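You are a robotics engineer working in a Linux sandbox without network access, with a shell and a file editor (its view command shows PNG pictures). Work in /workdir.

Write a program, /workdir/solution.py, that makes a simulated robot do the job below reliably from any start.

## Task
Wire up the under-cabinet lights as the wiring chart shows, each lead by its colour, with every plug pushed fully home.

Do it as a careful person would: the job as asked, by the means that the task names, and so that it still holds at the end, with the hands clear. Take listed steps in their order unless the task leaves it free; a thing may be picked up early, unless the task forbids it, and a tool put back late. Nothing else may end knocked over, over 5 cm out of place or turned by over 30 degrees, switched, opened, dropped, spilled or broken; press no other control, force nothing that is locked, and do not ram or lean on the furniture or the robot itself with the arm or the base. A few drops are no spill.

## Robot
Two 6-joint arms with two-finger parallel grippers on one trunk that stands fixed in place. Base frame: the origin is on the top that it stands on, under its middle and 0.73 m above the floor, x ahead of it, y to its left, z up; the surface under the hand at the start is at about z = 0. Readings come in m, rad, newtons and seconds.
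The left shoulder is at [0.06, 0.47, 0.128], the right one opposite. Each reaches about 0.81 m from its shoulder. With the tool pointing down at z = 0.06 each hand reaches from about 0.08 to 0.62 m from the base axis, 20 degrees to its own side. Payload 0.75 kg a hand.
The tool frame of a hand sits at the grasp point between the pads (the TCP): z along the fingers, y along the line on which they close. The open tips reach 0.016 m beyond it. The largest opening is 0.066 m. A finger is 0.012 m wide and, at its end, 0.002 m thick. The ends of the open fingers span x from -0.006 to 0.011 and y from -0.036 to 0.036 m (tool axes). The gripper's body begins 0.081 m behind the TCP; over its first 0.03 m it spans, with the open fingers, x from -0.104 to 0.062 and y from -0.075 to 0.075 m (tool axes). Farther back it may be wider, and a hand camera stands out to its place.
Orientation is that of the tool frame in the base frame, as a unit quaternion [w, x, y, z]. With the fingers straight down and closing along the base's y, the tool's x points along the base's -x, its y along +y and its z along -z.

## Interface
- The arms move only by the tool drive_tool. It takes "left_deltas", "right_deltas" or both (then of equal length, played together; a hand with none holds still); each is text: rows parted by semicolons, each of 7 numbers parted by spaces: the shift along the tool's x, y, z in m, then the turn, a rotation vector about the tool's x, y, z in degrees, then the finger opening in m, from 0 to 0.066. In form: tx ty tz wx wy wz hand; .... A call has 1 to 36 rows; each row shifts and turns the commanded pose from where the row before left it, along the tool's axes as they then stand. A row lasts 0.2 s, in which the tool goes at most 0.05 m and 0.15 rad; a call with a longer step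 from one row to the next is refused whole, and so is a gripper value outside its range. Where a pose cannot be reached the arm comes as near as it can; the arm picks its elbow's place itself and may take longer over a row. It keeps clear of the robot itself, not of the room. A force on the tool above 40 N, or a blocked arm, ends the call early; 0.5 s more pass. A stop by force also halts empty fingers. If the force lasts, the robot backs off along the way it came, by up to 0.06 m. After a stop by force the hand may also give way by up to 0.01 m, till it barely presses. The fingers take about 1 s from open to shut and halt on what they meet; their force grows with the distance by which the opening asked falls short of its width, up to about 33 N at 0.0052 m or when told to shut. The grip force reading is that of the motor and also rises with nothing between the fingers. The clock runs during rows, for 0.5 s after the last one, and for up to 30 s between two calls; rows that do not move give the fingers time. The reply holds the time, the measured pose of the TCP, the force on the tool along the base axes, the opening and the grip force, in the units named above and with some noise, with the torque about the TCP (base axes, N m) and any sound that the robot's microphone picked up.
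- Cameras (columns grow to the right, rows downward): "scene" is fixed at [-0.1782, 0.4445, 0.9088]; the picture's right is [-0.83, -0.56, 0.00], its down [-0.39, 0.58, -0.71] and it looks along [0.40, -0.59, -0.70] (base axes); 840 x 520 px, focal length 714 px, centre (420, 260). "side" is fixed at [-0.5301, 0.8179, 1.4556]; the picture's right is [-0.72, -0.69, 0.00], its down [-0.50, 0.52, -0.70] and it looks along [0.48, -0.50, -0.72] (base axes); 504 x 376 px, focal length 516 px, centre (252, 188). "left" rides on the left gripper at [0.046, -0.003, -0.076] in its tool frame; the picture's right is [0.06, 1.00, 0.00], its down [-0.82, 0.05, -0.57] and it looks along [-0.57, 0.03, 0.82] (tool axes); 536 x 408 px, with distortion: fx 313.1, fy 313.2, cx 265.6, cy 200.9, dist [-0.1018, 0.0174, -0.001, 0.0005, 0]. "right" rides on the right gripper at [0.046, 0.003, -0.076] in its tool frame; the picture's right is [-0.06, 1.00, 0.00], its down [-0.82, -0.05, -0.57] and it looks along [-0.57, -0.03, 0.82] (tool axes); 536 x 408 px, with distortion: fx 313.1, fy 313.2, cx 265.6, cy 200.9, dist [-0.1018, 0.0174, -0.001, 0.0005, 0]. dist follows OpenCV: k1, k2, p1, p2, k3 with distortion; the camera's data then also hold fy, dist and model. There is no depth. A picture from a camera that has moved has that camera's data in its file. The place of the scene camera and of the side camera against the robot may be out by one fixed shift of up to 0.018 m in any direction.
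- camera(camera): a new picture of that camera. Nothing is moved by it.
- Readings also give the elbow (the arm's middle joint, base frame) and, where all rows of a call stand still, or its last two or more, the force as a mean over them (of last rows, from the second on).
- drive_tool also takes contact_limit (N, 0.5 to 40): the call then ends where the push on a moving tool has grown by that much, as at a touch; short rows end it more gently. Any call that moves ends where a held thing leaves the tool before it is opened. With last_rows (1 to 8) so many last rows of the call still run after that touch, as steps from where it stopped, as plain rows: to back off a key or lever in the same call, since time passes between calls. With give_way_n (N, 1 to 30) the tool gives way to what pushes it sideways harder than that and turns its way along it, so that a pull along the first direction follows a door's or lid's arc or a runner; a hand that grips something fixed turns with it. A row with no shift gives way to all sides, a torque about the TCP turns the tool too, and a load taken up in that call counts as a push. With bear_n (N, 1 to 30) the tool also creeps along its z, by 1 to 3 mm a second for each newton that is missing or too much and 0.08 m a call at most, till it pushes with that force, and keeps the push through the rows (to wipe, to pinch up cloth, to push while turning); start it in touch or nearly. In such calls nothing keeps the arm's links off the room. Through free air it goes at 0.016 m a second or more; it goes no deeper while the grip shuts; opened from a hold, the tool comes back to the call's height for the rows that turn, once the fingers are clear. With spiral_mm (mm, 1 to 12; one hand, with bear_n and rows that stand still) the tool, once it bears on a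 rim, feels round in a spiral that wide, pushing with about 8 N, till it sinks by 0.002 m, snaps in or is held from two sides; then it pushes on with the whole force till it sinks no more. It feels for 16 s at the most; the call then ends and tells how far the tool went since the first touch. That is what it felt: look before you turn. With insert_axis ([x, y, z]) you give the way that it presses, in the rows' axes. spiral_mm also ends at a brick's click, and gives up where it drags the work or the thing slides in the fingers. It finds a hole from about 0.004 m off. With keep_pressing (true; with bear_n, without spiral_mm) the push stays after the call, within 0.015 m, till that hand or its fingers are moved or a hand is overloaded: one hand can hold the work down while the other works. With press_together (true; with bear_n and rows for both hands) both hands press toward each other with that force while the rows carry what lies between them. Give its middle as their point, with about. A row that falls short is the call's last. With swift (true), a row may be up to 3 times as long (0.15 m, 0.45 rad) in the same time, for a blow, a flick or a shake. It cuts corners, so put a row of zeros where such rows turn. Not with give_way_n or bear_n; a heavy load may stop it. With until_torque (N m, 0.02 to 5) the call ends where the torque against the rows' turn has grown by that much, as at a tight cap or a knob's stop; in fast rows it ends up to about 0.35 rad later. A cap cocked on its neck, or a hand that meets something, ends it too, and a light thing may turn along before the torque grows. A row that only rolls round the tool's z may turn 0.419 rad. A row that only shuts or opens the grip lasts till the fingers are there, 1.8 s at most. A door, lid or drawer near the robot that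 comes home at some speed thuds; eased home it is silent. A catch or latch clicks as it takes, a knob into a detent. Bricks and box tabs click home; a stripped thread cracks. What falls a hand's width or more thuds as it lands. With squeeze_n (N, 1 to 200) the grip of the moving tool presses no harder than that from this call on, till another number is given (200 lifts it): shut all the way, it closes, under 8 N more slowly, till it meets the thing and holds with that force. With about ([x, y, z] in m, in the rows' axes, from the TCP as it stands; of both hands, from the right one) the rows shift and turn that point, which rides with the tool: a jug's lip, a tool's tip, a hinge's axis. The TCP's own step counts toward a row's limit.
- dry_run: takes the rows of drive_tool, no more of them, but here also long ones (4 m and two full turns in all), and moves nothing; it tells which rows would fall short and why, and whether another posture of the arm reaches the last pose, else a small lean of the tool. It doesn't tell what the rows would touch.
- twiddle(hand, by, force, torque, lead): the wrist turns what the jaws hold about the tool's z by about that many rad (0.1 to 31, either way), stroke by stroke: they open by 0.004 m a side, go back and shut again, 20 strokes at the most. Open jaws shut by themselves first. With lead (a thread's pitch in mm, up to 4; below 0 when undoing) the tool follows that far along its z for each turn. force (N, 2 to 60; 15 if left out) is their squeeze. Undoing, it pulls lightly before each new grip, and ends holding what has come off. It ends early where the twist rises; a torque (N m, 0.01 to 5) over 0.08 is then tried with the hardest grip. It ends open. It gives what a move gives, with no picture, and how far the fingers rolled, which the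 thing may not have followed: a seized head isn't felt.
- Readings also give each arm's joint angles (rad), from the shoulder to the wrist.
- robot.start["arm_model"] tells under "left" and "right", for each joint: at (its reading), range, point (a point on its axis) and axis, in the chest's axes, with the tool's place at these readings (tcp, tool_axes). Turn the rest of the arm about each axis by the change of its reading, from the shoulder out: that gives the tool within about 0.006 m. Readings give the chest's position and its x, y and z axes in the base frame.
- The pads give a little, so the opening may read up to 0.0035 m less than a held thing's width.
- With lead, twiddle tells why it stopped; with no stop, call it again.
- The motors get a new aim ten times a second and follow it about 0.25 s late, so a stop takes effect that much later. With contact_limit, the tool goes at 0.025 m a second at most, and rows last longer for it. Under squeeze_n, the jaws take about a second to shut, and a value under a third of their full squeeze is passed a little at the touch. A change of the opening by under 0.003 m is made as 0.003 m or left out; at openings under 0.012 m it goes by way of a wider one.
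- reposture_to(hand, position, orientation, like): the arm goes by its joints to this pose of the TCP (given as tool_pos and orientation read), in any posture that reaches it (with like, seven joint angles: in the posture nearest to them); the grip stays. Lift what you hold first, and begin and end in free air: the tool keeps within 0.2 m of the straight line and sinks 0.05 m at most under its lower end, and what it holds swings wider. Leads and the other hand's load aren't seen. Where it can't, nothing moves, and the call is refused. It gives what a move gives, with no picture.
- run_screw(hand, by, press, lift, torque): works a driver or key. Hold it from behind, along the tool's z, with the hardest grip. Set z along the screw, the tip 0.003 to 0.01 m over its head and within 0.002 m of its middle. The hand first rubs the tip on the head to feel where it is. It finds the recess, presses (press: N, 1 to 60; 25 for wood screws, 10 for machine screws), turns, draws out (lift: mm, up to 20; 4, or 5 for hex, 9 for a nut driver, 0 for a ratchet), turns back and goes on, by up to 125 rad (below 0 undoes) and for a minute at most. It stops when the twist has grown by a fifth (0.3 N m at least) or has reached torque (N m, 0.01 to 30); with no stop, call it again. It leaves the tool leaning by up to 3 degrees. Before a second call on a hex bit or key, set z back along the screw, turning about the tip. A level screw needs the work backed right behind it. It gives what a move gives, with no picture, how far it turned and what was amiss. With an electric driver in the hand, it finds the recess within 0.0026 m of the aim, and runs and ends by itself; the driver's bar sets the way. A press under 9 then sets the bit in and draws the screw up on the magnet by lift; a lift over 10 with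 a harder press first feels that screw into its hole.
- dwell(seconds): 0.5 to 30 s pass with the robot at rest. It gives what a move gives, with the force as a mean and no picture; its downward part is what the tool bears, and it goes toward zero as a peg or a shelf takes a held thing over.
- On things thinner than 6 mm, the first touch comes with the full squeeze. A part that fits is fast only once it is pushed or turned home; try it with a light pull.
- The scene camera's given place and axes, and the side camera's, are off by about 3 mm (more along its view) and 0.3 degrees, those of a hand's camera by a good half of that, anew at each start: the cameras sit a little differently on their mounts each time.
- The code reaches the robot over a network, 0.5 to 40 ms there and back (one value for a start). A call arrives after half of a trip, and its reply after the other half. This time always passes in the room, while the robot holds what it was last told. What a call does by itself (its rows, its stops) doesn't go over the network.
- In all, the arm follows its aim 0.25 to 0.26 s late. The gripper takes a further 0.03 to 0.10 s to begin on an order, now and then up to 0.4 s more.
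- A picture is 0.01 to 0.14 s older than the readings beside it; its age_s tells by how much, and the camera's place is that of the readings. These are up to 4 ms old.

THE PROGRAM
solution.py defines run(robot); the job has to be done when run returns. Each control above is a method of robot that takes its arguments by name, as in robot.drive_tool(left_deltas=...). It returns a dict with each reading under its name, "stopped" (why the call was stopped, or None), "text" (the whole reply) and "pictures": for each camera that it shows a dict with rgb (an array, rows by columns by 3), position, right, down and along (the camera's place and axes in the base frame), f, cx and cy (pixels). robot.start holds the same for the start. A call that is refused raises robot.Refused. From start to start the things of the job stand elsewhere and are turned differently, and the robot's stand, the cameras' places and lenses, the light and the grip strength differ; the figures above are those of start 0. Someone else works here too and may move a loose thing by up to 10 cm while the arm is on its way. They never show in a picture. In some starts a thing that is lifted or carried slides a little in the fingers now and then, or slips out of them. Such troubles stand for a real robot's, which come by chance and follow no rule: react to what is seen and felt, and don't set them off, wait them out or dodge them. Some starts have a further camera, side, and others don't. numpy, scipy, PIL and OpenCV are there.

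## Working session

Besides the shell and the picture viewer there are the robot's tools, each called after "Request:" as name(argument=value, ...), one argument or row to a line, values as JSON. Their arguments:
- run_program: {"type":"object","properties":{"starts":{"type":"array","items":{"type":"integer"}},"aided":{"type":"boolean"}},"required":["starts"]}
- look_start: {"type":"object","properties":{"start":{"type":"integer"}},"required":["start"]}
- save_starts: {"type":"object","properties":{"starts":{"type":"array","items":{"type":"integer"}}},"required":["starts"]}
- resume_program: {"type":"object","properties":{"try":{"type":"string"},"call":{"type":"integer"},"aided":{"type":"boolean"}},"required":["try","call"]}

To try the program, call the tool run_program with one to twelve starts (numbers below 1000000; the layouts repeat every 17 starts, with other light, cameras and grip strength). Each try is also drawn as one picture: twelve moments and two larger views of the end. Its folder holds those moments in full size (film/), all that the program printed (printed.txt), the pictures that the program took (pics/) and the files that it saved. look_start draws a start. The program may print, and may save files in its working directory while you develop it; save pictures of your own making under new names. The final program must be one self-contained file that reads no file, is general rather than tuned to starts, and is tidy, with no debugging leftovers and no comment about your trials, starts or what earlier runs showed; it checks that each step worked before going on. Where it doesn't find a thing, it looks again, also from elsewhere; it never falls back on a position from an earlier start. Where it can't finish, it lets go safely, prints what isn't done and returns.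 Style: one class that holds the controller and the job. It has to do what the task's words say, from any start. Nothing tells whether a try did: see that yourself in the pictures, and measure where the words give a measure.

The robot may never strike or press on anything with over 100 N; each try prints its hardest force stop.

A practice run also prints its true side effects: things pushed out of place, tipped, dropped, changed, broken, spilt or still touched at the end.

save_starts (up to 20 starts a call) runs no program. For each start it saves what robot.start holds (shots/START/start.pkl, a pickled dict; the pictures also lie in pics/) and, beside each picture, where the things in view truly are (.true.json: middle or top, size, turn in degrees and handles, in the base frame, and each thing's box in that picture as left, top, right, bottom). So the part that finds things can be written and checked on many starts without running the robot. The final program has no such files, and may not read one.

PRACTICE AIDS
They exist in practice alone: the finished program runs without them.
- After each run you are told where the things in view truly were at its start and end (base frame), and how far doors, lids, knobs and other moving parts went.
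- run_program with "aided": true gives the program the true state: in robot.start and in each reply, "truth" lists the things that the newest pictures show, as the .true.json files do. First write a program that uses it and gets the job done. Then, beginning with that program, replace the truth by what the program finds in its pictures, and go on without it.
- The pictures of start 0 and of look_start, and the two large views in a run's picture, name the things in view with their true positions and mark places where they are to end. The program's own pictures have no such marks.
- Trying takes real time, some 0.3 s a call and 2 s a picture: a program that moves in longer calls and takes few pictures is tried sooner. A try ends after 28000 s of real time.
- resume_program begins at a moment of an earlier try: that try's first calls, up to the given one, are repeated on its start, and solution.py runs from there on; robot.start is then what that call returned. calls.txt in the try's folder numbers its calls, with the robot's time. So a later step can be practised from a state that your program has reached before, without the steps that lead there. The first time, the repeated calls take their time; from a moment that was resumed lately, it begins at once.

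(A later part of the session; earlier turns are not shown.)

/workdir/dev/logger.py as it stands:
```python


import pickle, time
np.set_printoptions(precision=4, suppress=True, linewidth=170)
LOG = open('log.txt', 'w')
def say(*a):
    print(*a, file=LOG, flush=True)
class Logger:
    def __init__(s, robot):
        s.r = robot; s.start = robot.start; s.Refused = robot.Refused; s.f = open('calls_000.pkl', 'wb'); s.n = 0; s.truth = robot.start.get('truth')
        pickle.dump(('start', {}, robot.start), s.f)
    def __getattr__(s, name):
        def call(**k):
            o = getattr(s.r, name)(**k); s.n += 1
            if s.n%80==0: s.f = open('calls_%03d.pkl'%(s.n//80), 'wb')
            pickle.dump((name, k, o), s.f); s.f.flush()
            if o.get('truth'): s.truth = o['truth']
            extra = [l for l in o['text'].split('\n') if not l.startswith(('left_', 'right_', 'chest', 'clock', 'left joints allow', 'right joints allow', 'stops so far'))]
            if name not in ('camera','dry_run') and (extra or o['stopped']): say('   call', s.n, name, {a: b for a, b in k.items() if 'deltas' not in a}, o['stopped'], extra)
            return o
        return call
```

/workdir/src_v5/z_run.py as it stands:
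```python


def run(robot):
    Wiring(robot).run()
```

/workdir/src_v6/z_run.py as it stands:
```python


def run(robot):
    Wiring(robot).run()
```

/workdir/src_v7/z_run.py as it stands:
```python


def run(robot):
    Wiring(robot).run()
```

Request:
run_program(
  starts=[170,172,173,174,175,178,179,180,181,183,184,270],
  aided=true,
)

```text
start 170: the program ran to its end; ended at 931 s after 696 calls; force stops 0; side effects: none; picture: runs/018_start170/film.png
truly, at the start (base frame, m): black lead middle [0.325, -0.023, 0.003]; black plug middle [0.41, -0.026, 0.006], turned -127.0 degrees; black plug middle [0.379, -0.068, 0.006], turned -127.0 degrees; white lead middle [0.236, 0.062, 0.003]; white plug middle [0.317, 0.058, 0.006], turned -112.0 degrees; white plug middle [0.298, 0.01, 0.006], turned -112.0 degrees; red lead middle [0.261, -0.553, 0.002]; red plug middle [0.355, -0.49, 0.006], turned -69.0 degrees; red plug middle [0.373, -0.538, 0.006], turned -69.0 degrees; blue lead middle [0.3, -0.232, 0.002]; blue plug middle [0.4, -0.191, 0.006], turned -74.0 degrees; blue plug middle [0.414, -0.241, 0.006], turned -74.0 degrees; yellow lead middle [0.209, -0.288, 0.002]; yellow plug middle [0.321, -0.278, 0.006], turned -98.0 degrees; yellow plug middle [0.314, -0.33, 0.006], turned -98.0 degrees; hot water header middle [0.409, 0.527, 0.026], turned -90.0 degrees
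truly, at the end (base frame, m): black lead middle [0.371, -0.01, 0.014]; black plug middle [0.441, 0.045, 0.026], turned -90.0 degrees; black plug middle [0.441, -0.03, 0.026], turned -90.0 degrees; white lead middle [0.366, -0.103, 0.016]; white plug middle [0.441, -0.07, 0.026], turned -90.0 degrees; white plug middle [0.441, -0.132, 0.026], turned -90.0 degrees; red lead middle [0.352, -0.294, 0.012]; red plug middle [0.441, -0.172, 0.026], turned -90.0 degrees; red plug middle [0.441, -0.417, 0.026], turned -90.0 degrees; blue lead middle [0.335, -0.26, 0.013]; blue plug middle [0.441, -0.212, 0.026], turned -90.0 degrees; blue plug middle [0.441, -0.325, 0.026], turned -90.0 degrees; yellow lead middle [0.356, -0.379, 0.013]; yellow plug middle [0.441, -0.252, 0.026], turned -90.0 degrees; yellow plug middle [0.441, -0.509, 0.026], turned -90.0 degrees; blue handled valve middle [0.314, 0.3, 0.03], turned -102.0 degrees

start 172: the program ran to its end; ended at 779 s after 583 calls; force stops 0; side effects: none; picture: runs/018_start172/film.png
truly, at the start (base frame, m): black lead middle [0.307, -0.127, 0.003]; black plug middle [0.381, -0.095, 0.006], turned -85.0 degrees; black plug middle [0.385, -0.147, 0.006], turned -85.0 degrees; white lead middle [0.19, 0.023, 0.003]; white plug middle [0.271, 0.032, 0.006], turned -102.0 degrees; white plug middle [0.26, -0.019, 0.006], turned -102.0 degrees; red lead middle [0.271, -0.542, 0.002]; red plug middle [0.367, -0.482, 0.006], turned -72.0 degrees; red plug middle [0.384, -0.531, 0.006], turned -72.0 degrees; blue lead middle [0.257, -0.19, 0.002]; blue plug middle [0.365, -0.221, 0.006], turned -120.0 degrees; blue plug middle [0.339, -0.266, 0.006], turned -120.0 degrees; yellow lead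 middle [0.317, -0.249, 0.003]; yellow plug middle [0.43, -0.25, 0.006], turned -104.0 degrees; yellow plug middle [0.417, -0.3, 0.006], turned -104.0 degrees; hot water header middle [0.409, 0.527, 0.026], turned -90.0 degrees
truly, at the end (base frame, m): black lead middle [0.365, 0.004, 0.021]; black plug middle [0.441, 0.045, 0.026], turned -89.0 degrees; black plug middle [0.441, -0.03, 0.026], turned -90.0 degrees; white lead middle [0.366, -0.103, 0.015]; white plug middle [0.441, -0.07, 0.026], turned -90.0 degrees; white plug middle [0.441, -0.132, 0.026], turned -90.0 degrees; red lead middle [0.352, -0.294, 0.011]; red plug middle [0.441, -0.172, 0.026], turned -90.0 degrees; red plug middle [0.441, -0.417, 0.026], turned -90.0 degrees; blue lead middle [0.334, -0.27, 0.013]; blue plug middle [0.441, -0.212, 0.026], turned -90.0 degrees; blue plug middle [0.441, -0.325, 0.026], turned -90.0 degrees; yellow lead middle [0.355, -0.38, 0.013]; yellow plug middle [0.441, -0.252, 0.026], turned -90.0 degrees; yellow plug middle [0.441, -0.509, 0.026], turned -90.0 degrees; blue handled valve middle [0.389, 0.298, 0.03], turned -86.0 degrees

start 173: the program ran to its end; ended at 956 s after 719 calls; force stops 0; side effects: none; picture: runs/018_start173/film.png
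truly, at the start (base frame, m): black lead middle [0.325, 0.019, 0.003]; black plug middle [0.401, 0.045, 0.006], turned -89.0 degrees; black plug middle [0.402, -0.007, 0.006], turned -89.0 degrees; white lead middle [0.347, 0.133, 0.003]; white plug middle [0.426, 0.146, 0.006], turned -99.0 degrees; white plug middle [0.418, 0.094, 0.006], turned -99.0 degrees; red lead middle [0.295, -0.458, 0.002]; red plug middle [0.405, -0.438, 0.006], turned -93.0 degrees; red plug middle [0.403, -0.49, 0.006], turned -93.0 degrees; blue lead middle [0.279, -0.25, 0.002]; blue plug middle [0.355, -0.167, 0.006], turned -56.0 degrees; blue plug middle [0.384, -0.21, 0.006], turned -56.0 degrees; yellow lead middle [0.287, -0.351, 0.002]; yellow plug middle [0.371, -0.276, 0.006], turned -61.0 degrees; yellow plug middle [0.396, -0.321, 0.006], turned -61.0 degrees; copper hammer arrester middle [0.465, 0.349, 0.05], turned -90.0 degrees
truly, at the end (base frame, m): black lead middle [0.366, 0.057, 0.016]; black plug middle [0.441, 0.095, 0.026], turned -90.0 degrees; black plug middle [0.441, 0.02, 0.026], turned -90.0 degrees; white lead middle [0.365, -0.051, 0.017]; white plug middle [0.441, -0.02, 0.026], turned -90.0 degrees; white plug middle [0.441, -0.082, 0.026], turned -90.0 degrees; red lead middle [0.352, -0.244, 0.011]; red plug middle [0.441, -0.122, 0.026], turned -90.0 degrees; red plug middle [0.441, -0.367, 0.026], turned -90.0 degrees; blue lead middle [0.334, -0.22, 0.012]; blue plug middle [0.441, -0.162, 0.026], turned -90.0 degrees; blue plug middle [0.441, -0.275, 0.026], turned -90.0 degrees; yellow lead middle [0.356, -0.331, 0.012]; yellow plug middle [0.441, -0.202, 0.026], turned -90.0 degrees; yellow plug middle [0.441, -0.459, 0.026], turned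 -90.0 degrees; blue handled valve middle [0.314, 0.35, 0.03], turned -102.0 degrees

start 174: the program ran to its end; ended at 915 s after 675 calls; force stops 0; side effects: none; picture: runs/018_start174/film.png
truly, at the start (base frame, m): black lead middle [0.316, -0.098, 0.003]; black plug middle [0.392, -0.069, 0.006], turned -88.0 degrees; black plug middle [0.394, -0.121, 0.006], turned -88.0 degrees; white lead middle [0.345, -0.009, 0.003]; white plug middle [0.423, 0.013, 0.006], turned -93.0 degrees; white plug middle [0.421, -0.039, 0.006], turned -93.0 degrees; red lead middle [0.319, -0.572, 0.002]; red plug middle [0.394, -0.488, 0.006], turned -55.0 degrees; red plug middle [0.424, -0.53, 0.006], turned -55.0 degrees; blue lead middle [0.257, -0.232, 0.002]; blue plug middle [0.364, -0.214, 0.006], turned -86.0 degrees; blue plug middle [0.367, -0.266, 0.006], turned -86.0 degrees; yellow lead middle [0.195, -0.322, 0.002]; yellow plug middle [0.296, -0.273, 0.006], turned -77.0 degrees; yellow plug middle [0.307, -0.324, 0.006], turned -77.0 degrees; hot water header middle [0.409, 0.527, 0.026], turned -90.0 degrees
truly, at the end (base frame, m): black lead middle [0.366, 0.008, 0.017]; black plug middle [0.441, 0.045, 0.026], turned -90.0 degrees; black plug middle [0.441, -0.03, 0.026], turned -90.0 degrees; white lead middle [0.365, -0.102, 0.017]; white plug middle [0.441, -0.07, 0.026], turned -90.0 degrees; white plug middle [0.441, -0.132, 0.026], turned -90.0 degrees; red lead middle [0.352, -0.294, 0.012]; red plug middle [0.441, -0.172, 0.026], turned -90.0 degrees; red plug middle [0.441, -0.417, 0.026], turned -90.0 degrees; blue lead middle [0.335, -0.259, 0.013]; blue plug middle [0.441, -0.212, 0.026], turned -90.0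 degrees; blue plug middle [0.441, -0.325, 0.026], turned -90.0 degrees; yellow lead middle [0.355, -0.379, 0.012]; yellow plug middle [0.441, -0.252, 0.026], turned -89.0 degrees; yellow plug middle [0.441, -0.509, 0.026], turned -91.0 degrees; blue handled valve middle [0.314, 0.3, 0.03], turned -102.0 degrees
Trouble: the fingers hold more than the white plug

start 175: the program ran to its end; ended at 976 s after 733 calls; force stops 0; side effects: none; picture: runs/018_start175/film.png
truly, at the start (base frame, m): black lead middle [0.274, -0.059, 0.003]; black plug middle [0.349, -0.088, 0.006], turned -130.0 degrees; black plug middle [0.316, -0.128, 0.006], turned -130.0 degrees; white lead middle [0.303, 0.092, 0.003]; white plug middle [0.381, 0.115, 0.006], turned -92.0 degrees; white plug middle [0.379, 0.063, 0.006], turned -92.0 degrees; red lead middle [0.278, -0.453, 0.002]; red plug middle [0.386, -0.42, 0.006], turned -86.0 degrees; red plug middle [0.389, -0.472, 0.006], turned -86.0 degrees; blue lead middle [0.269, -0.163, 0.002]; blue plug middle [0.379, -0.186, 0.006], turned -115.0 degrees; blue plug middle [0.357, -0.233, 0.006], turned -115.0 degrees; yellow lead middle [0.301, -0.321, 0.002]; yellow plug middle [0.406, -0.279, 0.006], turned -81.0 degrees; yellow plug middle [0.413, -0.33, 0.006], turned -81.0 degrees; hot water header middle [0.409, 0.527, 0.026], turned -90.0 degrees
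truly, at the end (base frame, m): black lead middle [0.366, 0.008, 0.016]; black plug middle [0.441, 0.045, 0.026], turned -90.0 degrees; black plug middle [0.441, -0.03, 0.026], turned -90.0 degrees; white lead middle [0.366, -0.103, 0.016]; white plug middle [0.441, -0.07, 0.026], turned -90.0 degrees; white plug middle [0.441, -0.132, 0.026], turned -90.0 degrees; red lead middle [0.352, -0.294, 0.011]; red plug middle [0.441, -0.172, 0.026], turned -89.0 degrees; red plug middle [0.441, -0.417, 0.026], turned -90.0 degrees; blue lead middle [0.334, -0.27, 0.012]; blue plug middle [0.441, -0.212, 0.026], turned -90.0 degrees; blue plug middle [0.441, -0.325, 0.026], turned -90.0 degrees; yellow lead middle [0.355, -0.38, 0.013]; yellow plug middle [0.441, -0.252, 0.026], turned -89.0 degrees; yellow plug middle [0.441, -0.509, 0.026], turned -90.0 degrees; blue handled valve middle [0.314, 0.3, 0.03], turned -102.0 degrees
Trouble: the fingers have missed the white plug

start 178: the program ran to its end; ended at 878 s after 649 calls; force stops 0; side effects: none; picture: runs/018_start178/film.png
truly, at the start (base frame, m): black lead middle [0.292, -0.007, 0.003]; black plug middle [0.37, -0.03, 0.006], turned -125.0 degrees; black plug middle [0.34, -0.072, 0.006], turned -125.0 degrees; white lead middle [0.344, 0.089, 0.003]; white plug middle [0.425, 0.09, 0.006], turned -108.0 degrees; white plug middle [0.409, 0.04, 0.006], turned -108.0 degrees; red lead middle [0.304, -0.429, 0.002]; red plug middle [0.407, -0.476, 0.006], turned -128.0 degrees; red plug middle [0.376, -0.517, 0.006], turned -128.0 degrees; blue lead middle [0.276, -0.163, 0.002]; blue plug middle [0.388, -0.152, 0.006], turned -98.0 degrees; blue plug middle [0.381, -0.203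, 0.006], turned -98.0 degrees; yellow lead middle [0.314, -0.245, 0.002]; yellow plug middle [0.426, -0.25, 0.006], turned -106.0 degrees; yellow plug middle [0.412, -0.3, 0.006], turned -106.0 degrees; hot water header middle [0.409, 0.527, 0.026], turned -90.0 degrees
truly, at the end (base frame, m): black lead middle [0.366, 0.008, 0.016]; black plug middle [0.441, 0.045, 0.026], turned -90.0 degrees; black plug middle [0.441, -0.03, 0.026], turned -90.0 degrees; white lead middle [0.366, -0.101, 0.014]; white plug middle [0.441, -0.07, 0.026], turned -90.0 degrees; white plug middle [0.441, -0.132, 0.026], turned -90.0 degrees; red lead middle [0.352, -0.295, 0.011]; red plug middle [0.441, -0.172, 0.026], turned -90.0 degrees; red plug middle [0.441, -0.417, 0.026], turned -90.0 degrees; blue lead middle [0.334, -0.271, 0.012]; blue plug middle [0.441, -0.212, 0.026], turned -90.0 degrees; blue plug middle [0.441, -0.325, 0.026], turned -90.0 degrees; yellow lead middle [0.355, -0.38, 0.013]; yellow plug middle [0.441, -0.252, 0.026], turned -89.0 degrees; yellow plug middle [0.441, -0.509, 0.026], turned -90.0 degrees; blue handled valve middle [0.314, 0.3, 0.03], turned -102.0 degrees

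start 179: the program ran to its end; ended at 973 s after 751 calls; force stops 0; side effects: none; picture: runs/018_start179/film.png
truly, at the start (base frame, m): black lead middle [0.35, -0.084, 0.003]; black plug middle [0.426, -0.058, 0.006], turned -90.0 degrees; black plug middle [0.426, -0.11, 0.006], turned -90.0 degrees; white lead middle [0.281, 0.033, 0.003]; white plug middle [0.353, 0.071, 0.006], turned -81.0 degrees; white plug middle [0.361, 0.02, 0.006], turned -81.0 degrees; red lead middle [0.322, -0.391, 0.002]; red plug middle [0.429, -0.431, 0.006], turned -116.0 degrees; red plug middle [0.398, -0.471, 0.006], turned -126.0 degrees; blue lead middle [0.268, -0.235, 0.002]; blue plug middle [0.337, -0.146, 0.006], turned -51.0 degrees; blue plug middle [0.37, -0.186, 0.006], turned -51.0 degrees; yellow lead middle [0.283, -0.317, 0.003]; yellow plug middle [0.386, -0.282, 0.006], turned -81.0 degrees; yellow plug middle [0.396, -0.315, 0.006], turned -82.0 degrees; hot water header middle [0.409, 0.527, 0.026], turned -90.0 degrees
truly, at the end (base frame, m): black lead middle [0.366, 0.008, 0.017]; black plug middle [0.441, 0.045, 0.026], turned -90.0 degrees; black plug middle [0.441, -0.03, 0.026], turned -90.0 degrees; white lead middle [0.365, -0.101, 0.017]; white plug middle [0.441, -0.07, 0.026], turned -90.0 degrees; white plug middle [0.441, -0.132, 0.026], turned -90.0 degrees; red lead middle [0.352, -0.294, 0.011]; red plug middle [0.441, -0.172, 0.026], turned -90.0 degrees; red plug middle [0.441, -0.417, 0.026], turned -90.0 degrees; blue lead middle [0.334, -0.27, 0.012]; blue plug middle [0.441, -0.212, 0.026], turned -90.0 degrees; blue plug middle [0.441, -0.325, 0.026], turned -90.0 degrees; yellow lead middle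 [0.356, -0.381, 0.013]; yellow plug middle [0.441, -0.252, 0.026], turned -90.0 degrees; yellow plug middle [0.441, -0.509, 0.026], turned -91.0 degrees; blue handled valve middle [0.314, 0.3, 0.03], turned -102.0 degrees

start 180: the program ran to its end; ended at 980 s after 738 calls; force stops 0; side effects: none; picture: runs/018_start180/film.png
truly, at the start (base frame, m): black lead middle [0.24, -0.087, 0.003]; black plug middle [0.319, -0.105, 0.006], turned -122.0 degrees; black plug middle [0.292, -0.149, 0.006], turned -122.0 degrees; white lead middle [0.259, 0.029, 0.003]; white plug middle [0.34, 0.025, 0.006], turned -111.0 degrees; white plug middle [0.321, -0.024, 0.006], turned -111.0 degrees; red lead middle [0.297, -0.57, 0.002]; red plug middle [0.377, -0.491, 0.006], turned -59.0 degrees; red plug middle [0.404, -0.535, 0.006], turned -59.0 degrees; blue lead middle [0.328, -0.156, 0.002]; blue plug middle [0.402, -0.065, 0.006], turned -78.0 degrees; blue plug middle [0.413, -0.116, 0.006], turned -78.0 degrees; yellow lead middle [0.189, -0.324, 0.002]; yellow plug middle [0.297, -0.294, 0.006], turned -88.0 degrees; yellow plug middle [0.299, -0.346, 0.006], turned -88.0 degrees; hot water header middle [0.409, 0.527, 0.026], turned -90.0 degrees
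truly, at the end (base frame, m): black lead middle [0.366, 0.008, 0.016]; black plug middle [0.441, 0.045, 0.026], turned -90.0 degrees; black plug middle [0.441, -0.03, 0.026], turned -90.0 degrees; white lead middle [0.366, -0.102, 0.015]; white plug middle [0.441, -0.07, 0.026], turned -90.0 degrees; white plug middle [0.441, -0.132, 0.026], turned -90.0 degrees; red lead middle [0.352, -0.294, 0.011]; red plug middle [0.441, -0.172, 0.026], turned -89.0 degrees; red plug middle [0.441, -0.417, 0.026], turned -91.0 degrees; blue lead middle [0.342, -0.296, 0.013]; blue plug middle [0.441, -0.212, 0.026], turned -90.0 degrees; blue plug middle [0.441, -0.325, 0.026], turned -90.0 degrees; yellow lead middle [0.355, -0.38, 0.012]; yellow plug middle [0.441, -0.252, 0.026], turned -89.0 degrees; yellow plug middle [0.441, -0.509, 0.026], turned -90.0 degrees; blue handled valve middle [0.239, 0.298, 0.03], turned -82.0 degrees
Trouble: the fingers have missed the white plug

start 181: the program ran to its end; ended at 835 s after 621 calls; force stops 0; side effects: none; picture: runs/018_start181/film.png
truly, at the start (base frame, m): black lead middle [0.336, -0.102, 0.003]; black plug middle [0.388, -0.04, 0.006], turned -58.0 degrees; black plug middle [0.415, -0.084, 0.006], turned -58.0 degrees; white lead middle [0.19, 0.055, 0.003]; white plug middle [0.271, 0.046, 0.006], turned -115.0 degrees; white plug middle [0.249, -0.001, 0.006], turned -114.0 degrees; red lead middle [0.308, -0.397, 0.002]; red plug middle [0.416, -0.43, 0.006], turned -120.0 degrees; red plug middle [0.39, -0.475, 0.006], turned -120.0 degrees; blue lead middle [0.274, -0.195, 0.002]; blue plug middle [0.385, -0.209, 0.006], turned -111.0 degrees; blue plug middle [0.367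, -0.258, 0.006], turned -111.0 degrees; yellow lead middle [0.288, -0.303, 0.002]; yellow plug middle [0.4, -0.313, 0.006], turned -109.0 degrees; yellow plug middle [0.383, -0.363, 0.006], turned -108.0 degrees; hot water header middle [0.409, 0.527, 0.026], turned -90.0 degrees
truly, at the end (base frame, m): black lead middle [0.375, -0.016, 0.018]; black plug middle [0.441, 0.045, 0.026], turned -89.0 degrees; black plug middle [0.441, -0.03, 0.026], turned -90.0 degrees; white lead middle [0.367, -0.094, 0.014]; white plug middle [0.441, -0.07, 0.026], turned -90.0 degrees; white plug middle [0.441, -0.132, 0.026], turned -90.0 degrees; red lead middle [0.352, -0.294, 0.012]; red plug middle [0.441, -0.172, 0.026], turned -90.0 degrees; red plug middle [0.441, -0.417, 0.026], turned -90.0 degrees; blue lead middle [0.334, -0.27, 0.013]; blue plug middle [0.441, -0.212, 0.026], turned -90.0 degrees; blue plug middle [0.441, -0.325, 0.026], turned -90.0 degrees; yellow lead middle [0.355, -0.379, 0.013]; yellow plug middle [0.441, -0.252, 0.026], turned -89.0 degrees; yellow plug middle [0.441, -0.509, 0.026], turned -91.0 degrees; blue handled valve middle [0.389, 0.298, 0.03], turned -86.0 degrees

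start 183: the program ran to its end; ended at 1103 s after 800 calls; force stops 0; side effects: none; picture: runs/018_start183/film.png
truly, at the start (base frame, m): black lead middle [0.238, -0.135, 0.003]; black plug middle [0.316, -0.115, 0.006], turned -94.0 degrees; black plug middle [0.313, -0.167, 0.006], turned -94.0 degrees; white lead middle [0.326, 0.041, 0.003]; white plug middle [0.389, 0.092, 0.006], turned -70.0 degrees; white plug middle [0.407, 0.043, 0.006], turned -70.0 degrees; red lead middle [0.327, -0.572, 0.002]; red plug middle [0.41, -0.495, 0.006], turned -60.0 degrees; red plug middle [0.436, -0.541, 0.006], turned -60.0 degrees; blue lead middle [0.312, -0.207, 0.002]; blue plug middle [0.421, -0.172, 0.006], turned -88.0 degrees; blue plug middle [0.422, -0.224, 0.006], turned -88.0 degrees; yellow lead middle [0.32, -0.323, 0.002]; yellow plug middle [0.431, -0.344, 0.006], turned -114.0 degrees; yellow plug middle [0.41, -0.391, 0.006], turned -114.0 degrees; hot water header middle [0.409, 0.527, 0.026], turned -90.0 degrees
truly, at the end (base frame, m): black lead middle [0.366, 0.008, 0.016]; black plug middle [0.441, 0.045, 0.026], turned -90.0 degrees; black plug middle [0.441, -0.03, 0.026], turned -90.0 degrees; white lead middle [0.366, -0.103, 0.015]; white plug middle [0.441, -0.07, 0.026], turned -90.0 degrees; white plug middle [0.441, -0.132, 0.026], turned -90.0 degrees; red lead middle [0.352, -0.294, 0.011]; red plug middle [0.441, -0.172, 0.026], turned -90.0 degrees; red plug middle [0.441, -0.417, 0.026], turned -91.0 degrees; blue lead middle [0.335, -0.273, 0.012]; blue plug middle [0.441, -0.212, 0.026], turned -90.0 degrees; blue plug middle [0.441, -0.325, 0.026], turned -90.0 degrees; yellow lead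 middle [0.356, -0.38, 0.013]; yellow plug middle [0.441, -0.252, 0.026], turned -89.0 degrees; yellow plug middle [0.441, -0.509, 0.026], turned -90.0 degrees; blue handled valve middle [0.314, 0.3, 0.03], turned -102.0 degrees
Trouble: the fingers have missed the white plug

start 184: the program ran to its end; ended at 890 s after 671 calls; force stops 0; side effects: none; picture: runs/018_start184/film.png
truly, at the start (base frame, m): black lead middle [0.24, -0.097, 0.003]; black plug middle [0.321, -0.098, 0.006], turned -109.0 degrees; black plug middle [0.304, -0.147, 0.006], turned -109.0 degrees; white lead middle [0.332, -0.052, 0.003]; white plug middle [0.396, -0.002, 0.006], turned -71.0 degrees; white plug middle [0.413, -0.051, 0.006], turned -71.0 degrees; red lead middle [0.292, -0.444, 0.002]; red plug middle [0.404, -0.462, 0.006], turned -114.0 degrees; red plug middle [0.383, -0.509, 0.006], turned -115.0 degrees; blue lead middle [0.306, -0.171, 0.002]; blue plug middle [0.402, -0.107, 0.006], turned -97.0 degrees; blue plug middle [0.396, -0.158, 0.006], turned -97.0 degrees; yellow lead middle [0.289, -0.332, 0.002]; yellow plug middle [0.409, -0.336, 0.006], turned -93.0 degrees; yellow plug middle [0.38, -0.379, 0.006], turned -101.0 degrees; hot water header middle [0.409, 0.527, 0.026], turned -90.0 degrees
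truly, at the end (base frame, m): black lead middle [0.366, 0.008, 0.016]; black plug middle [0.441, 0.045, 0.026], turned -90.0 degrees; black plug middle [0.441, -0.03, 0.026], turned -90.0 degrees; white lead middle [0.366, -0.102, 0.016]; white plug middle [0.441, -0.07, 0.026], turned -90.0 degrees; white plug middle [0.441, -0.132, 0.026], turned -90.0 degrees; red lead middle [0.352, -0.294, 0.011]; red plug middle [0.441, -0.172, 0.026], turned -90.0 degrees; red plug middle [0.441, -0.417, 0.026], turned -91.0 degrees; blue lead middle [0.345, -0.299, 0.013]; blue plug middle [0.441, -0.212, 0.026], turned -90.0 degrees; blue plug middle [0.441, -0.325, 0.026], turned -90.0 degrees; yellow lead middle [0.355, -0.38, 0.012]; yellow plug middle [0.441, -0.252, 0.026], turned -90.0 degrees; yellow plug middle [0.441, -0.509, 0.026], turned -91.0 degrees; blue handled valve middle [0.239, 0.298, 0.03], turned -82.0 degrees

start 270: the program ran to its end; ended at 1281 s after 916 calls; force stops 0; side effects: none; picture: runs/018_start270/film.png
truly, at the start (base frame, m): black lead middle [0.318, -0.082, 0.003]; black plug middle [0.399, -0.08, 0.006], turned -108.0 degrees; black plug middle [0.384, -0.13, 0.006], turned -107.0 degrees; white lead middle [0.214, -0.01, 0.003]; white plug middle [0.281, 0.035, 0.006], turned -75.0 degrees; white plug middle [0.294, -0.015, 0.006], turned -75.0 degrees; red lead middle [0.321, -0.416, 0.003]; red plug middle [0.429, -0.441, 0.006], turned -119.0 degrees; red plug middle [0.408, -0.491, 0.006], turned -115.0 degrees; blue lead middle [0.325, -0.135, 0.003]; blue plug middle [0.428, -0.179, 0.006], turned -127.0 degrees; blue plug middle [0.397, -0.221, 0.006], turned -127.0 degrees; yellow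 lead middle [0.268, -0.399, 0.005]; yellow plug middle [0.353, -0.323, 0.006], turned -60.0 degrees; yellow plug middle [0.376, -0.373, 0.006], turned -63.0 degrees; hot water header middle [0.409, 0.527, 0.026], turned -90.0 degrees
truly, at the end (base frame, m): black lead middle [0.366, 0.007, 0.016]; black plug middle [0.441, 0.045, 0.026], turned -90.0 degrees; black plug middle [0.441, -0.03, 0.026], turned -90.0 degrees; white lead middle [0.365, -0.101, 0.016]; white plug middle [0.441, -0.07, 0.026], turned -90.0 degrees; white plug middle [0.441, -0.132, 0.026], turned -90.0 degrees; red lead middle [0.352, -0.295, 0.014]; red plug middle [0.441, -0.417, 0.026], turned 90.0 degrees; red plug middle [0.441, -0.172, 0.026], turned 90.0 degrees; blue lead middle [0.334, -0.271, 0.014]; blue plug middle [0.441, -0.212, 0.026], turned -90.0 degrees; blue plug middle [0.441, -0.325, 0.026], turned -90.0 degrees; yellow lead middle [0.356, -0.381, 0.015]; yellow plug middle [0.441, -0.509, 0.026], turned 89.0 degrees; yellow plug middle [0.441, -0.252, 0.026], turned 91.0 degrees; blue handled valve middle [0.239, 0.298, 0.03], turned -82.0 degrees
```

```bash
cd /workdir; ls; ls runs | tail -30; wc -l src/*.py
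```

```text
build.py
cal1.py
cal2.py
cal3.py
dev
ed.py
explib.py
g0.py
k1.py
k2.py
k3.py
kin.py
lag.pkl
lay.pkl
lg.sh
lib.py
m2.py
maps.py
maps2.py
mont.py
near.pkl
ov.py
params.pkl
params2.pkl
pics
poses.pkl
pv.py
rail.py
rg.sh
runs
shots
solution.py
src
src_v1
src_v2
src_v3
src_v4
src_v5
src_v6
src_v7
start0
t1.py
t10.py
t11.py
t12.py
t13.py
t14.py
t15.py
t16.py
t17.py
t18.py
t19.py
t2.py
t20.py
t21.py
t22.py
t23.py
t24.py
t25.py
t26.py
t27.py
t28.py
t29.py
t3.py
t30.py
t31.py
t32.py
t33.py
t34.py
t35.py
t36.py
t37.py
t38.py
t39.py
t4.py
t40.py
t41.py
t42.py
t43.py
t44.py
t45.py
t46.py
t47.py
t48.py
t49.py
t5.py
t50.py
t51.py
t52.py
t6.py
t7.py
t8.py
t9.py
v
vis.py
vw.py
z.py
015_start152
015_start168
015_start185
016_start134
016_start139
016_start152
017_start154
017_start155
017_start156
017_start159
017_start160
017_start162
017_start165
017_start169
017_start202
017_start219
017_start236
017_start253
018_start170
018_start172
018_start173
018_start174
018_start175
018_start178
018_start179
018_start180
018_start181
018_start183
018_start184
018_start270
  277 src/a_geom.py
  333 src/b_vision.py
  187 src/b_wtable.py
  356 src/c_control.py
  561 src/d_job.py
    4 src/z_run.py
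 1718 total
```

```bash
cd /workdir; cp -r src src_v8 2>/dev/null; for s in 174 175 180 183; do echo == $s; ./lg.sh 018_start$s "TROUBLE|SNAG" 200; done; cat lg.sh rg.sh
```

```text
== 174
599 TROUBLE in pick the fingers hold more than the white plug
== 175
646 TROUBLE in pick the fingers have missed the white plug
== 180
659 TROUBLE in pick the fingers have missed the white plug
== 183
725 TROUBLE in pick the fingers have missed the white plug
#!/bin/bash
# lg.sh RUN PATTERN : compact log view
grep -E "$2" runs/$1/log.txt | sed -e 's/stopped in row.*measured one/STOP/' -e 's/ gap 0.010.//' -e 's/drive_tool {} None//' | tr -s ' ' | cut -c1-${3:-130}
#!/bin/bash
# rg.sh RUN a b : log lines in a call range
awk -v a=$2 -v b=$3 '$1>=a && $1<=b' runs/$1/log.txt | sed -e 's/stopped in row.*measured one/STOP/' -e 's/ gap 0.010.//' -e 's/ sur [0-9.]*//' | tr -s ' ' | cut -c1-${4:-170}
```

```bash
cd /workdir; cat build.py; python3 build.py; wc solution.py; sed -n 1,330p solution.py
```

```text
import sys,glob
s=''.join(open(f).read() for f in sorted(glob.glob('src/[a-y]_*.py')))
if len(sys.argv)>1: s+=open('dev/logger.py').read()+open(sys.argv[1]).read()
else: s+=open('src/z_run.py').read()
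open('solution.py','w').write(s); compile(s,'solution.py','exec')
 1718 10545 88893 solution.py
"""Wire up the under-cabinet lights: five leads, ten plugs, each pushed fully home.

All places are kept in the rail's frame: x runs into the sockets from the devices' front
faces, y along the rail to the robot's left, z up from the table.  A plug's frame has its
origin in the middle of the plug's body and x toward the pin.
"""
from collections import Counter
from itertools import permutations, product
from types import SimpleNamespace as Record

import cv2
import numpy as np
from scipy import ndimage
from scipy.spatial.transform import Rotation

# The wiring chart: lead colour -> its two sockets, the left one first.
CHART = {
    "black": ("supply out", "dimmer in"),
    "white": ("dimmer out", "splitter in"),
    "red": ("splitter A", "range light"),
    "blue": ("splitter B", "sink light"),
    "yellow": ("splitter C", "pantry light"),
}
LEAD_FOR = {socket: colour for colour, sockets in CHART.items() for socket in sockets}
# The length of each lead, between the middles of its plugs.
LEAD_LENGTH = {"black": 0.258, "white": 0.258, "red": 0.382, "blue": 0.382, "yellow": 0.382}

# The rail and its devices: (low corner, high corner, edge radius, colour).
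WOOD, TABLE = (140, 110, 62), (125, 128, 132)
DARK, GREY, WHITE = (22, 22, 24), (95, 100, 110), (200, 200, 200)
RAIL_PARTS = [
    ((-0.0008, -0.3284, 0.0014), (0.0793, 0.3658, 0.0118), 0.0003, WOOD),
    ((0.0, 0.2347, 0.0118), (0.0605, 0.3496, 0.0481), 0.0046, DARK),
    ((0.0, 0.1419, 0.0118), (0.0556, 0.2221, 0.0472), 0.0046, GREY),
    ((0.0, -0.0424, 0.0118), (0.0509, 0.1226, 0.0461), 0.0046, DARK),
    ((0.0, -0.1273, 0.012), (0.0691, -0.0587, 0.0467), 0.0046, WHITE),
    ((0.0, -0.2193, 0.012), (0.0691, -0.1507, 0.0467), 0.0046, WHITE),
    ((0.0, -0.3113, 0.012), (0.0691, -0.2427, 0.0467), 0.0046, WHITE),
]
RAIL = Record(**{key: np.array(values, float)
                 for key, values in zip(("lo", "hi", "radius", "colour"), zip(*RAIL_PARTS))})
SOCKET_HEIGHT, HOLE_RADIUS, RING_RADIUS = 0.026, 0.00325, 0.004
SOCKETS = {name: np.array([0.0, y, SOCKET_HEIGHT]) for name, y in {
    "supply out": 0.277, "dimmer in": 0.202, "dimmer out": 0.162,
    "splitter in": 0.100, "splitter A": 0.060, "splitter B": 0.020, "splitter C": -0.020,
    "sink light": -0.093, "range light": -0.185, "pantry light": -0.277}.items()}

# A plug: a square body, the pin ahead of it and a conical strain relief behind it.
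HALF_LENGTH, HALF_WIDTH, PIN_LENGTH = 0.013, 0.006, 0.010
BODY = Record(lo=-np.array([[0.0134, 0.00595, 0.00595]]), hi=np.array([[0.0133, 0.00595, 0.00595]]),
              radius=np.array([0.0015]))
RELIEF = ((-0.013, 0.00445), (-0.023, 0.00297))
CREASE = np.array([(-0.0134, y, 0.0046) for y in np.linspace(-0.004, 0.004, 8)])
TIP = np.array([HALF_LENGTH + PIN_LENGTH, 0.0, 0.0])
PLUG_PARTS = [np.array([signs * (BODY.hi[0] - 0.0008 * (1 - axis))
                        for signs in product((1, -1), repeat=3) for axis in np.eye(3)])]
PLUG_PARTS += [np.array([(x, r * np.cos(a), r * np.sin(a)) for x, r in ends for a in np.arange(12) * np.pi / 6])
               for ends in (RELIEF, ((-0.023, 0.0018), (-0.038, 0.0018)), ((0.013, 0.0028), (0.023, 0.0028)))]
# The mix of R, G and B in which a lead stands out.
HUES = {"red": (1, -0.5, -0.5), "blue": (-1, 0, 1), "yellow": (0.5, 0.5, -1),
        "white": (0.1, 0.3, 0.6), "black": (-0.34, -0.33, -0.33)}

# The outline of a finger as the hand's camera sees it (tool axes, y from the pad outward).
FINGER = np.array([[0.0157, 0.0264, -0.027], [0.0085, 0.0027, 0.016], [0.0085, 0, 0.016], [-0.0012, 0, 0.016],
                   [-0.025, 0.006, -0.055], [-0.033, 0.008, -0.075], [-0.033, 0.09, -0.075],
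                   [0.0157, 0.09, -0.027]])
PAD_MIDDLE, FINGER_HEEL, FINGER_END = 0.0037, 0.0085, 0.016
OPEN, NARROW = 0.066, 0.024
# The openings above which the shut fingers hold a cable, a plug, or more than a plug.
CABLE_GAP, PLUG_GAP, WIDE_GAP = 0.0008, 0.008, 0.0128
JOINTS = [0, 1, 3, 4, 5, 6]
# How stiff the joints are, in N m per rad, and how far friction makes them trail their commands.
STIFFNESS = np.array([65.0, 265.0, 260.0, 60.0, 240.0, 45.0])
FRICTION = np.array([0.0035, 0.013, 0.0065, 0.0035, 0.0035, 0.0035])

# The hand keeps this far from these boxes: the chart, the bench on the right, the plumbing parts on the left.
MARGIN = 0.003
SURROUNDINGS = [((0.095, -0.4, 0.0), (0.3, 0.4, 0.18)), ((-0.22, -0.9, 0.0), (0.5, -0.362, 0.175)),
                ((-0.24, 0.435, 0.0), (-0.075, 1.0, 0.105)), ((-0.24, 0.44, 0.0), (0.3, 1.0, 0.06)),
                ((-0.24, 0.53, 0.0), (0.3, 1.0, 0.105))]


# ---------------------------------------------------------------- poses and kinematics

def pose(rotation=np.eye(3), place=(0, 0, 0)):
    matrix = np.eye(4)
    matrix[:3, :3], matrix[:3, 3] = rotation, place
    return matrix


def turn(axes, angles):
    return Rotation.from_euler(axes, angles, degrees=True).as_matrix()


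def nearest_rotation(columns):
    left, _, right = np.linalg.svd(np.column_stack(columns))
    return left @ right


def inv(matrix):
    return pose(matrix[:3, :3].T, -matrix[:3, :3].T @ matrix[:3, 3])


def twist(vector):
    return pose(cv2.Rodrigues(np.array(vector[3:6], float))[0], vector[:3])


def untwist(matrix):
    return np.r_[matrix[:3, 3], Rotation.from_matrix(matrix[:3, :3]).as_rotvec()]


def apply(matrix, points):
    return np.asarray(points) @ matrix[:3, :3].T + matrix[:3, 3]


def shifted(matrix, by):
    return pose(place=by) @ matrix


def raised(matrix, by):
    return shifted(matrix, (0, 0, by))


def swung(matrix, pivot, rotation):
    """A pose turned about a point by a rotation vector."""
    return twist(np.r_[pivot, rotation]) @ shifted(matrix, -pivot)


def unit(vectors):
    return vectors / (np.linalg.norm(vectors, axis=-1, keepdims=True) + 1e-12)


def heading(matrix):
    """Where a frame's x axis points on the table, in degrees."""
    return np.degrees(np.arctan2(matrix[1, 0], matrix[0, 0]))


def tool_pose(place, yaw=0.0, tilt=0.0):
    """Fingers down, leaning forward by tilt, the whole turned by yaw."""
    return pose(turn("ZY", [yaw, -tilt]) @ np.diag([-1.0, 1.0, -1.0]), place)


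def make_chain(model, chest):
    points = np.array(model["point"])[JOINTS] + chest
    chain = Record(at=np.array(model["at"])[JOINTS], range=np.array(model["range"])[JOINTS],
                   axes=unit(np.array(model["axis"])[JOINTS]), points=points,
                   tool=pose(nearest_rotation(model["tool_axes"]), np.array(model["tcp"]) + chest),
                   shoulder=points[1], wrist=points[4])
    chain.upper = np.linalg.norm(points[2] - points[1])
    chain.fore = np.linalg.norm(points[4] - points[2])
    chain.wrist_in_tool = apply(inv(chain.tool), chain.wrist)
    straight = forward(chain, chain.at * [1, 1, 1, 0, 0, 0])
    chain.roll_signs = np.sign([chain.axes[3] @ straight[:3, 2], chain.axes[5] @ chain.tool[:3, 2]])
    return chain


def forward(chain, joints):
    total = np.eye(4)
    for axis, point, angle in zip(chain.axes, chain.points, joints - chain.at):
        rotation = cv2.Rodrigues(axis * angle)[0]
        total = total @ pose(rotation, point - rotation @ point)
    return total @ chain.tool


def arm_angles(chain, wrist):
    """Azimuth, upper arm's fall and elbow's bend that put the wrist at that place."""
    offset = wrist - chain.shoulder
    span = np.linalg.norm(offset)
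    bend = (span ** 2 - chain.upper ** 2 - chain.fore ** 2) / (2 * chain.upper * chain.fore)
    rise = (span ** 2 + chain.upper ** 2 - chain.fore ** 2) / (2 * chain.upper * span)
    return np.array([np.arctan2(offset[1], offset[0]) * np.sign(chain.axes[0, 2]),
                     -np.arcsin(offset[2] / span) - np.arccos(np.clip(rise, -1, 1)),
                     np.arccos(np.clip(bend, -1, 1))])


def backward(chain, tool):
    """The joint angles for a tool pose, with the elbow up and the wrist bent down."""
    joints = ideal_backward(chain, tool)
    return 2 * joints - ideal_backward(chain, forward(chain, joints))


def ideal_backward(chain, tool):
    joints = np.zeros(6)
    joints[:3] = (chain.at[:3] + arm_angles(chain, apply(tool, chain.wrist_in_tool))
                  - arm_angles(chain, chain.wrist))
    rest = forward(chain, joints)[:3, :3].T @ tool[:3, :3]
    joints[3] = chain.roll_signs[0] * np.arctan2(rest[1, 2], rest[0, 2])
    joints[4] = np.arccos(np.clip(rest[2, 2], -1, 1))
    joints[5] = chain.roll_signs[1] * np.arctan2(rest[2, 1], -rest[2, 0])
    return joints


def jacobian(function, at, step=1e-5):
    value = function(at)
    return np.column_stack([(function(at + step * e) - value) / step for e in np.eye(len(at))])


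def grasp(tilt, along, clearance):
    """The hand's pose in a lying plug's frame, with the finger ends that far over the table."""
    sin, cos = np.sin(np.radians(tilt)), np.cos(np.radians(tilt))
    height = clearance - HALF_WIDTH + FINGER_END * cos + max(FINGER_HEEL * sin, FINGER[3, 0] * sin)
    return tool_pose((along + PAD_MIDDLE / cos - height * sin / cos, 0, height), 0, tilt)


def lying(x, y, yaw):
    return pose(turn("z", yaw), (x, y, HALF_WIDTH))


def upright(plug):
    """A plug's pose without as much of its roll as the fingers take out when they close."""
    yaw, pitch, roll = Rotation.from_matrix(plug[:3, :3]).as_euler("ZYX", degrees=True)
    roll = (roll + 45) % 90 - 45
    return pose(turn("ZYX", [yaw, pitch, np.sign(roll) * np.clip(abs(roll) - 12, 0, 20)]), plug[:3, 3])


def seated(socket, depth=PIN_LENGTH):
    """A plug's pose with its pin that deep in a socket."""
    return pose(place=SOCKETS[socket] - TIP + [depth, 0, 0])


def in_loop(place, colour, margin):
    """Is a place on the table within that margin of where a lead hangs once it is plugged in?"""
    left, right = (SOCKETS[socket][1] for socket in CHART[colour])
    depth = 0.036 + np.sqrt((LEAD_LENGTH[colour] / 2 - 0.023) ** 2 - ((left - right) / 2) ** 2)
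    return place[0] > -depth - margin and right - margin < place[1] < left + margin


def apart(a, b):
    return np.linalg.norm(a[:2, 3] - b[:2, 3])


def tethered(place, anchor, length):
    """The nearest place at the same height that is within that length of the anchor."""
    outward = (place - anchor) * [1, 1, 0]
    radius = np.sqrt(max(length ** 2 - (place[2] - anchor[2]) ** 2, 0))
    return place - unit(outward) * max(np.linalg.norm(outward) - radius, 0)


def withdrawn(tool, by):
    return tool @ pose(place=(0, 0, -by))


def hand_points(opening):
    """Points on the fingers and on the gripper's body."""
    fingers = [(x, side * (opening / 2 + y), FINGER_END - rise)
               for rise in np.arange(0, 0.06, 0.004) for side in (1, -1)
               for x in np.linspace(FINGER[3, 0] - 0.335 * rise, FINGER_HEEL + 0.17 * rise, 4)
               for y in np.linspace(0, min(0.0027 + 0.55 * rise, 0.028), 3)]
    bar = product(np.linspace(-0.03, 0.03, 4), np.linspace(-0.075, 0.075, 11), (-0.081, -0.111))
    spine = product(np.linspace(-0.11, 0.065, 11), (-0.025, 0, 0.025), (-0.081, -0.111))
    camera = product((0.035, 0.065), (-0.02, 0.02), (-0.068,))
    return np.array([*fingers, *bar, *spine, *camera])


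HAND = hand_points(NARROW)


def astride(plug, hold):
    """The hand's pose for a hold on a plug, drawn back if a finger would meet the table."""
    tool = upright(plug) @ hold
    return withdrawn(tool, max(-apply(tool, HAND)[:, 2].min(), 0))


def plug_box(socket):
    return SOCKETS[socket] + [(-0.036, -HALF_WIDTH, -HALF_WIDTH), (0, HALF_WIDTH, HALF_WIDTH)]


def gap_to(points, boxes):
    """How near the points come to the boxes."""
    low, high = np.moveaxis(np.array(boxes), 1, 0)
    return np.maximum(low - points[:, None], points[:, None] - high).max(2).min()


def passes(tools, boxes):
    """Does the hand keep clear of the boxes on its straight way through these poses?"""
    return all(gap_to(apply(start @ twist(share * untwist(inv(start) @ goal)), HAND), boxes) > MARGIN
               for start, goal in zip(tools, tools[1:]) for share in np.linspace(0, 1, 8))


# ---------------------------------------------------------------- pictures

def make_view(picture):
    rgb = picture["rgb"].astype(np.float32)
    return Record(rgb=rgb, hidden=np.zeros(rgb.shape[:2], np.float32),
                  focal=np.array([picture["f"], picture.get("fy", picture["f"])]),
                  centre=np.array([picture["cx"], picture["cy"]]),
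                  dist=np.array(picture.get("dist", np.zeros(5)), float),
                  given=pose(nearest_rotation([picture[k] for k in ("right", "down", "along")]),
                             picture["position"]))


def project(view, points):
    """Pixels of points given in the camera's frame."""
    flat = np.clip(points[..., :2] / np.maximum(points[..., 2:], 1e-3), -1.6, 1.6)
    x, y = flat[..., 0], flat[..., 1]
    k1, k2, p1, p2, k3 = view.dist
    r = x * x + y * y
    gain = 1 + r * (k1 + r * (k2 + r * k3))
    bent = np.stack([x * gain + 2 * p1 * x * y + p2 * (r + 2 * x * x),
                     y * gain + p1 * (r + 2 * y * y) + 2 * p2 * x * y], -1)
    return bent * view.focal + view.centre


def sample(image, pixels):
    flat = pixels.reshape(-1, 2).astype(np.float32)
    padded = np.concatenate([flat, np.zeros((1024 - len(flat) % 1024, 2), np.float32)])
    values = cv2.remap(image, padded.reshape(-1, 1024, 2), None, cv2.INTER_LINEAR,
                       borderMode=cv2.BORDER_REPLICATE)
    return values.reshape((-1,) + image.shape[2:])[:len(flat)].reshape(pixels.shape[:-1] + image.shape[2:])


def visible(view, pixels):
    size = np.array(view.hidden.shape[::-1])
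    return ((pixels > 1) & (pixels < size - 2)).all(-1) & (sample(view.hidden, pixels) < 0.5)


def disc(radius):
    return cv2.getStructuringElement(cv2.MORPH_ELLIPSE, (2 * radius + 1, 2 * radius + 1))


def finger_mask(view, mount, opening, margin):
    mask = np.zeros(view.hidden.shape, np.uint8)
    for side in (1, -1):
        corners = (FINGER + [0, opening / 2, 0]) * [1, side, 1]
        outline = np.linspace(corners, np.roll(corners, -1, 0), 8, axis=1).reshape(-1, 3)
        cv2.fillPoly(mask, [project(view, apply(inv(mount), outline)).round().astype(np.int32)], 1)
    return cv2.dilate(mask, disc(margin)).astype(np.float32)


def first_hit(solid, eye, points):
```

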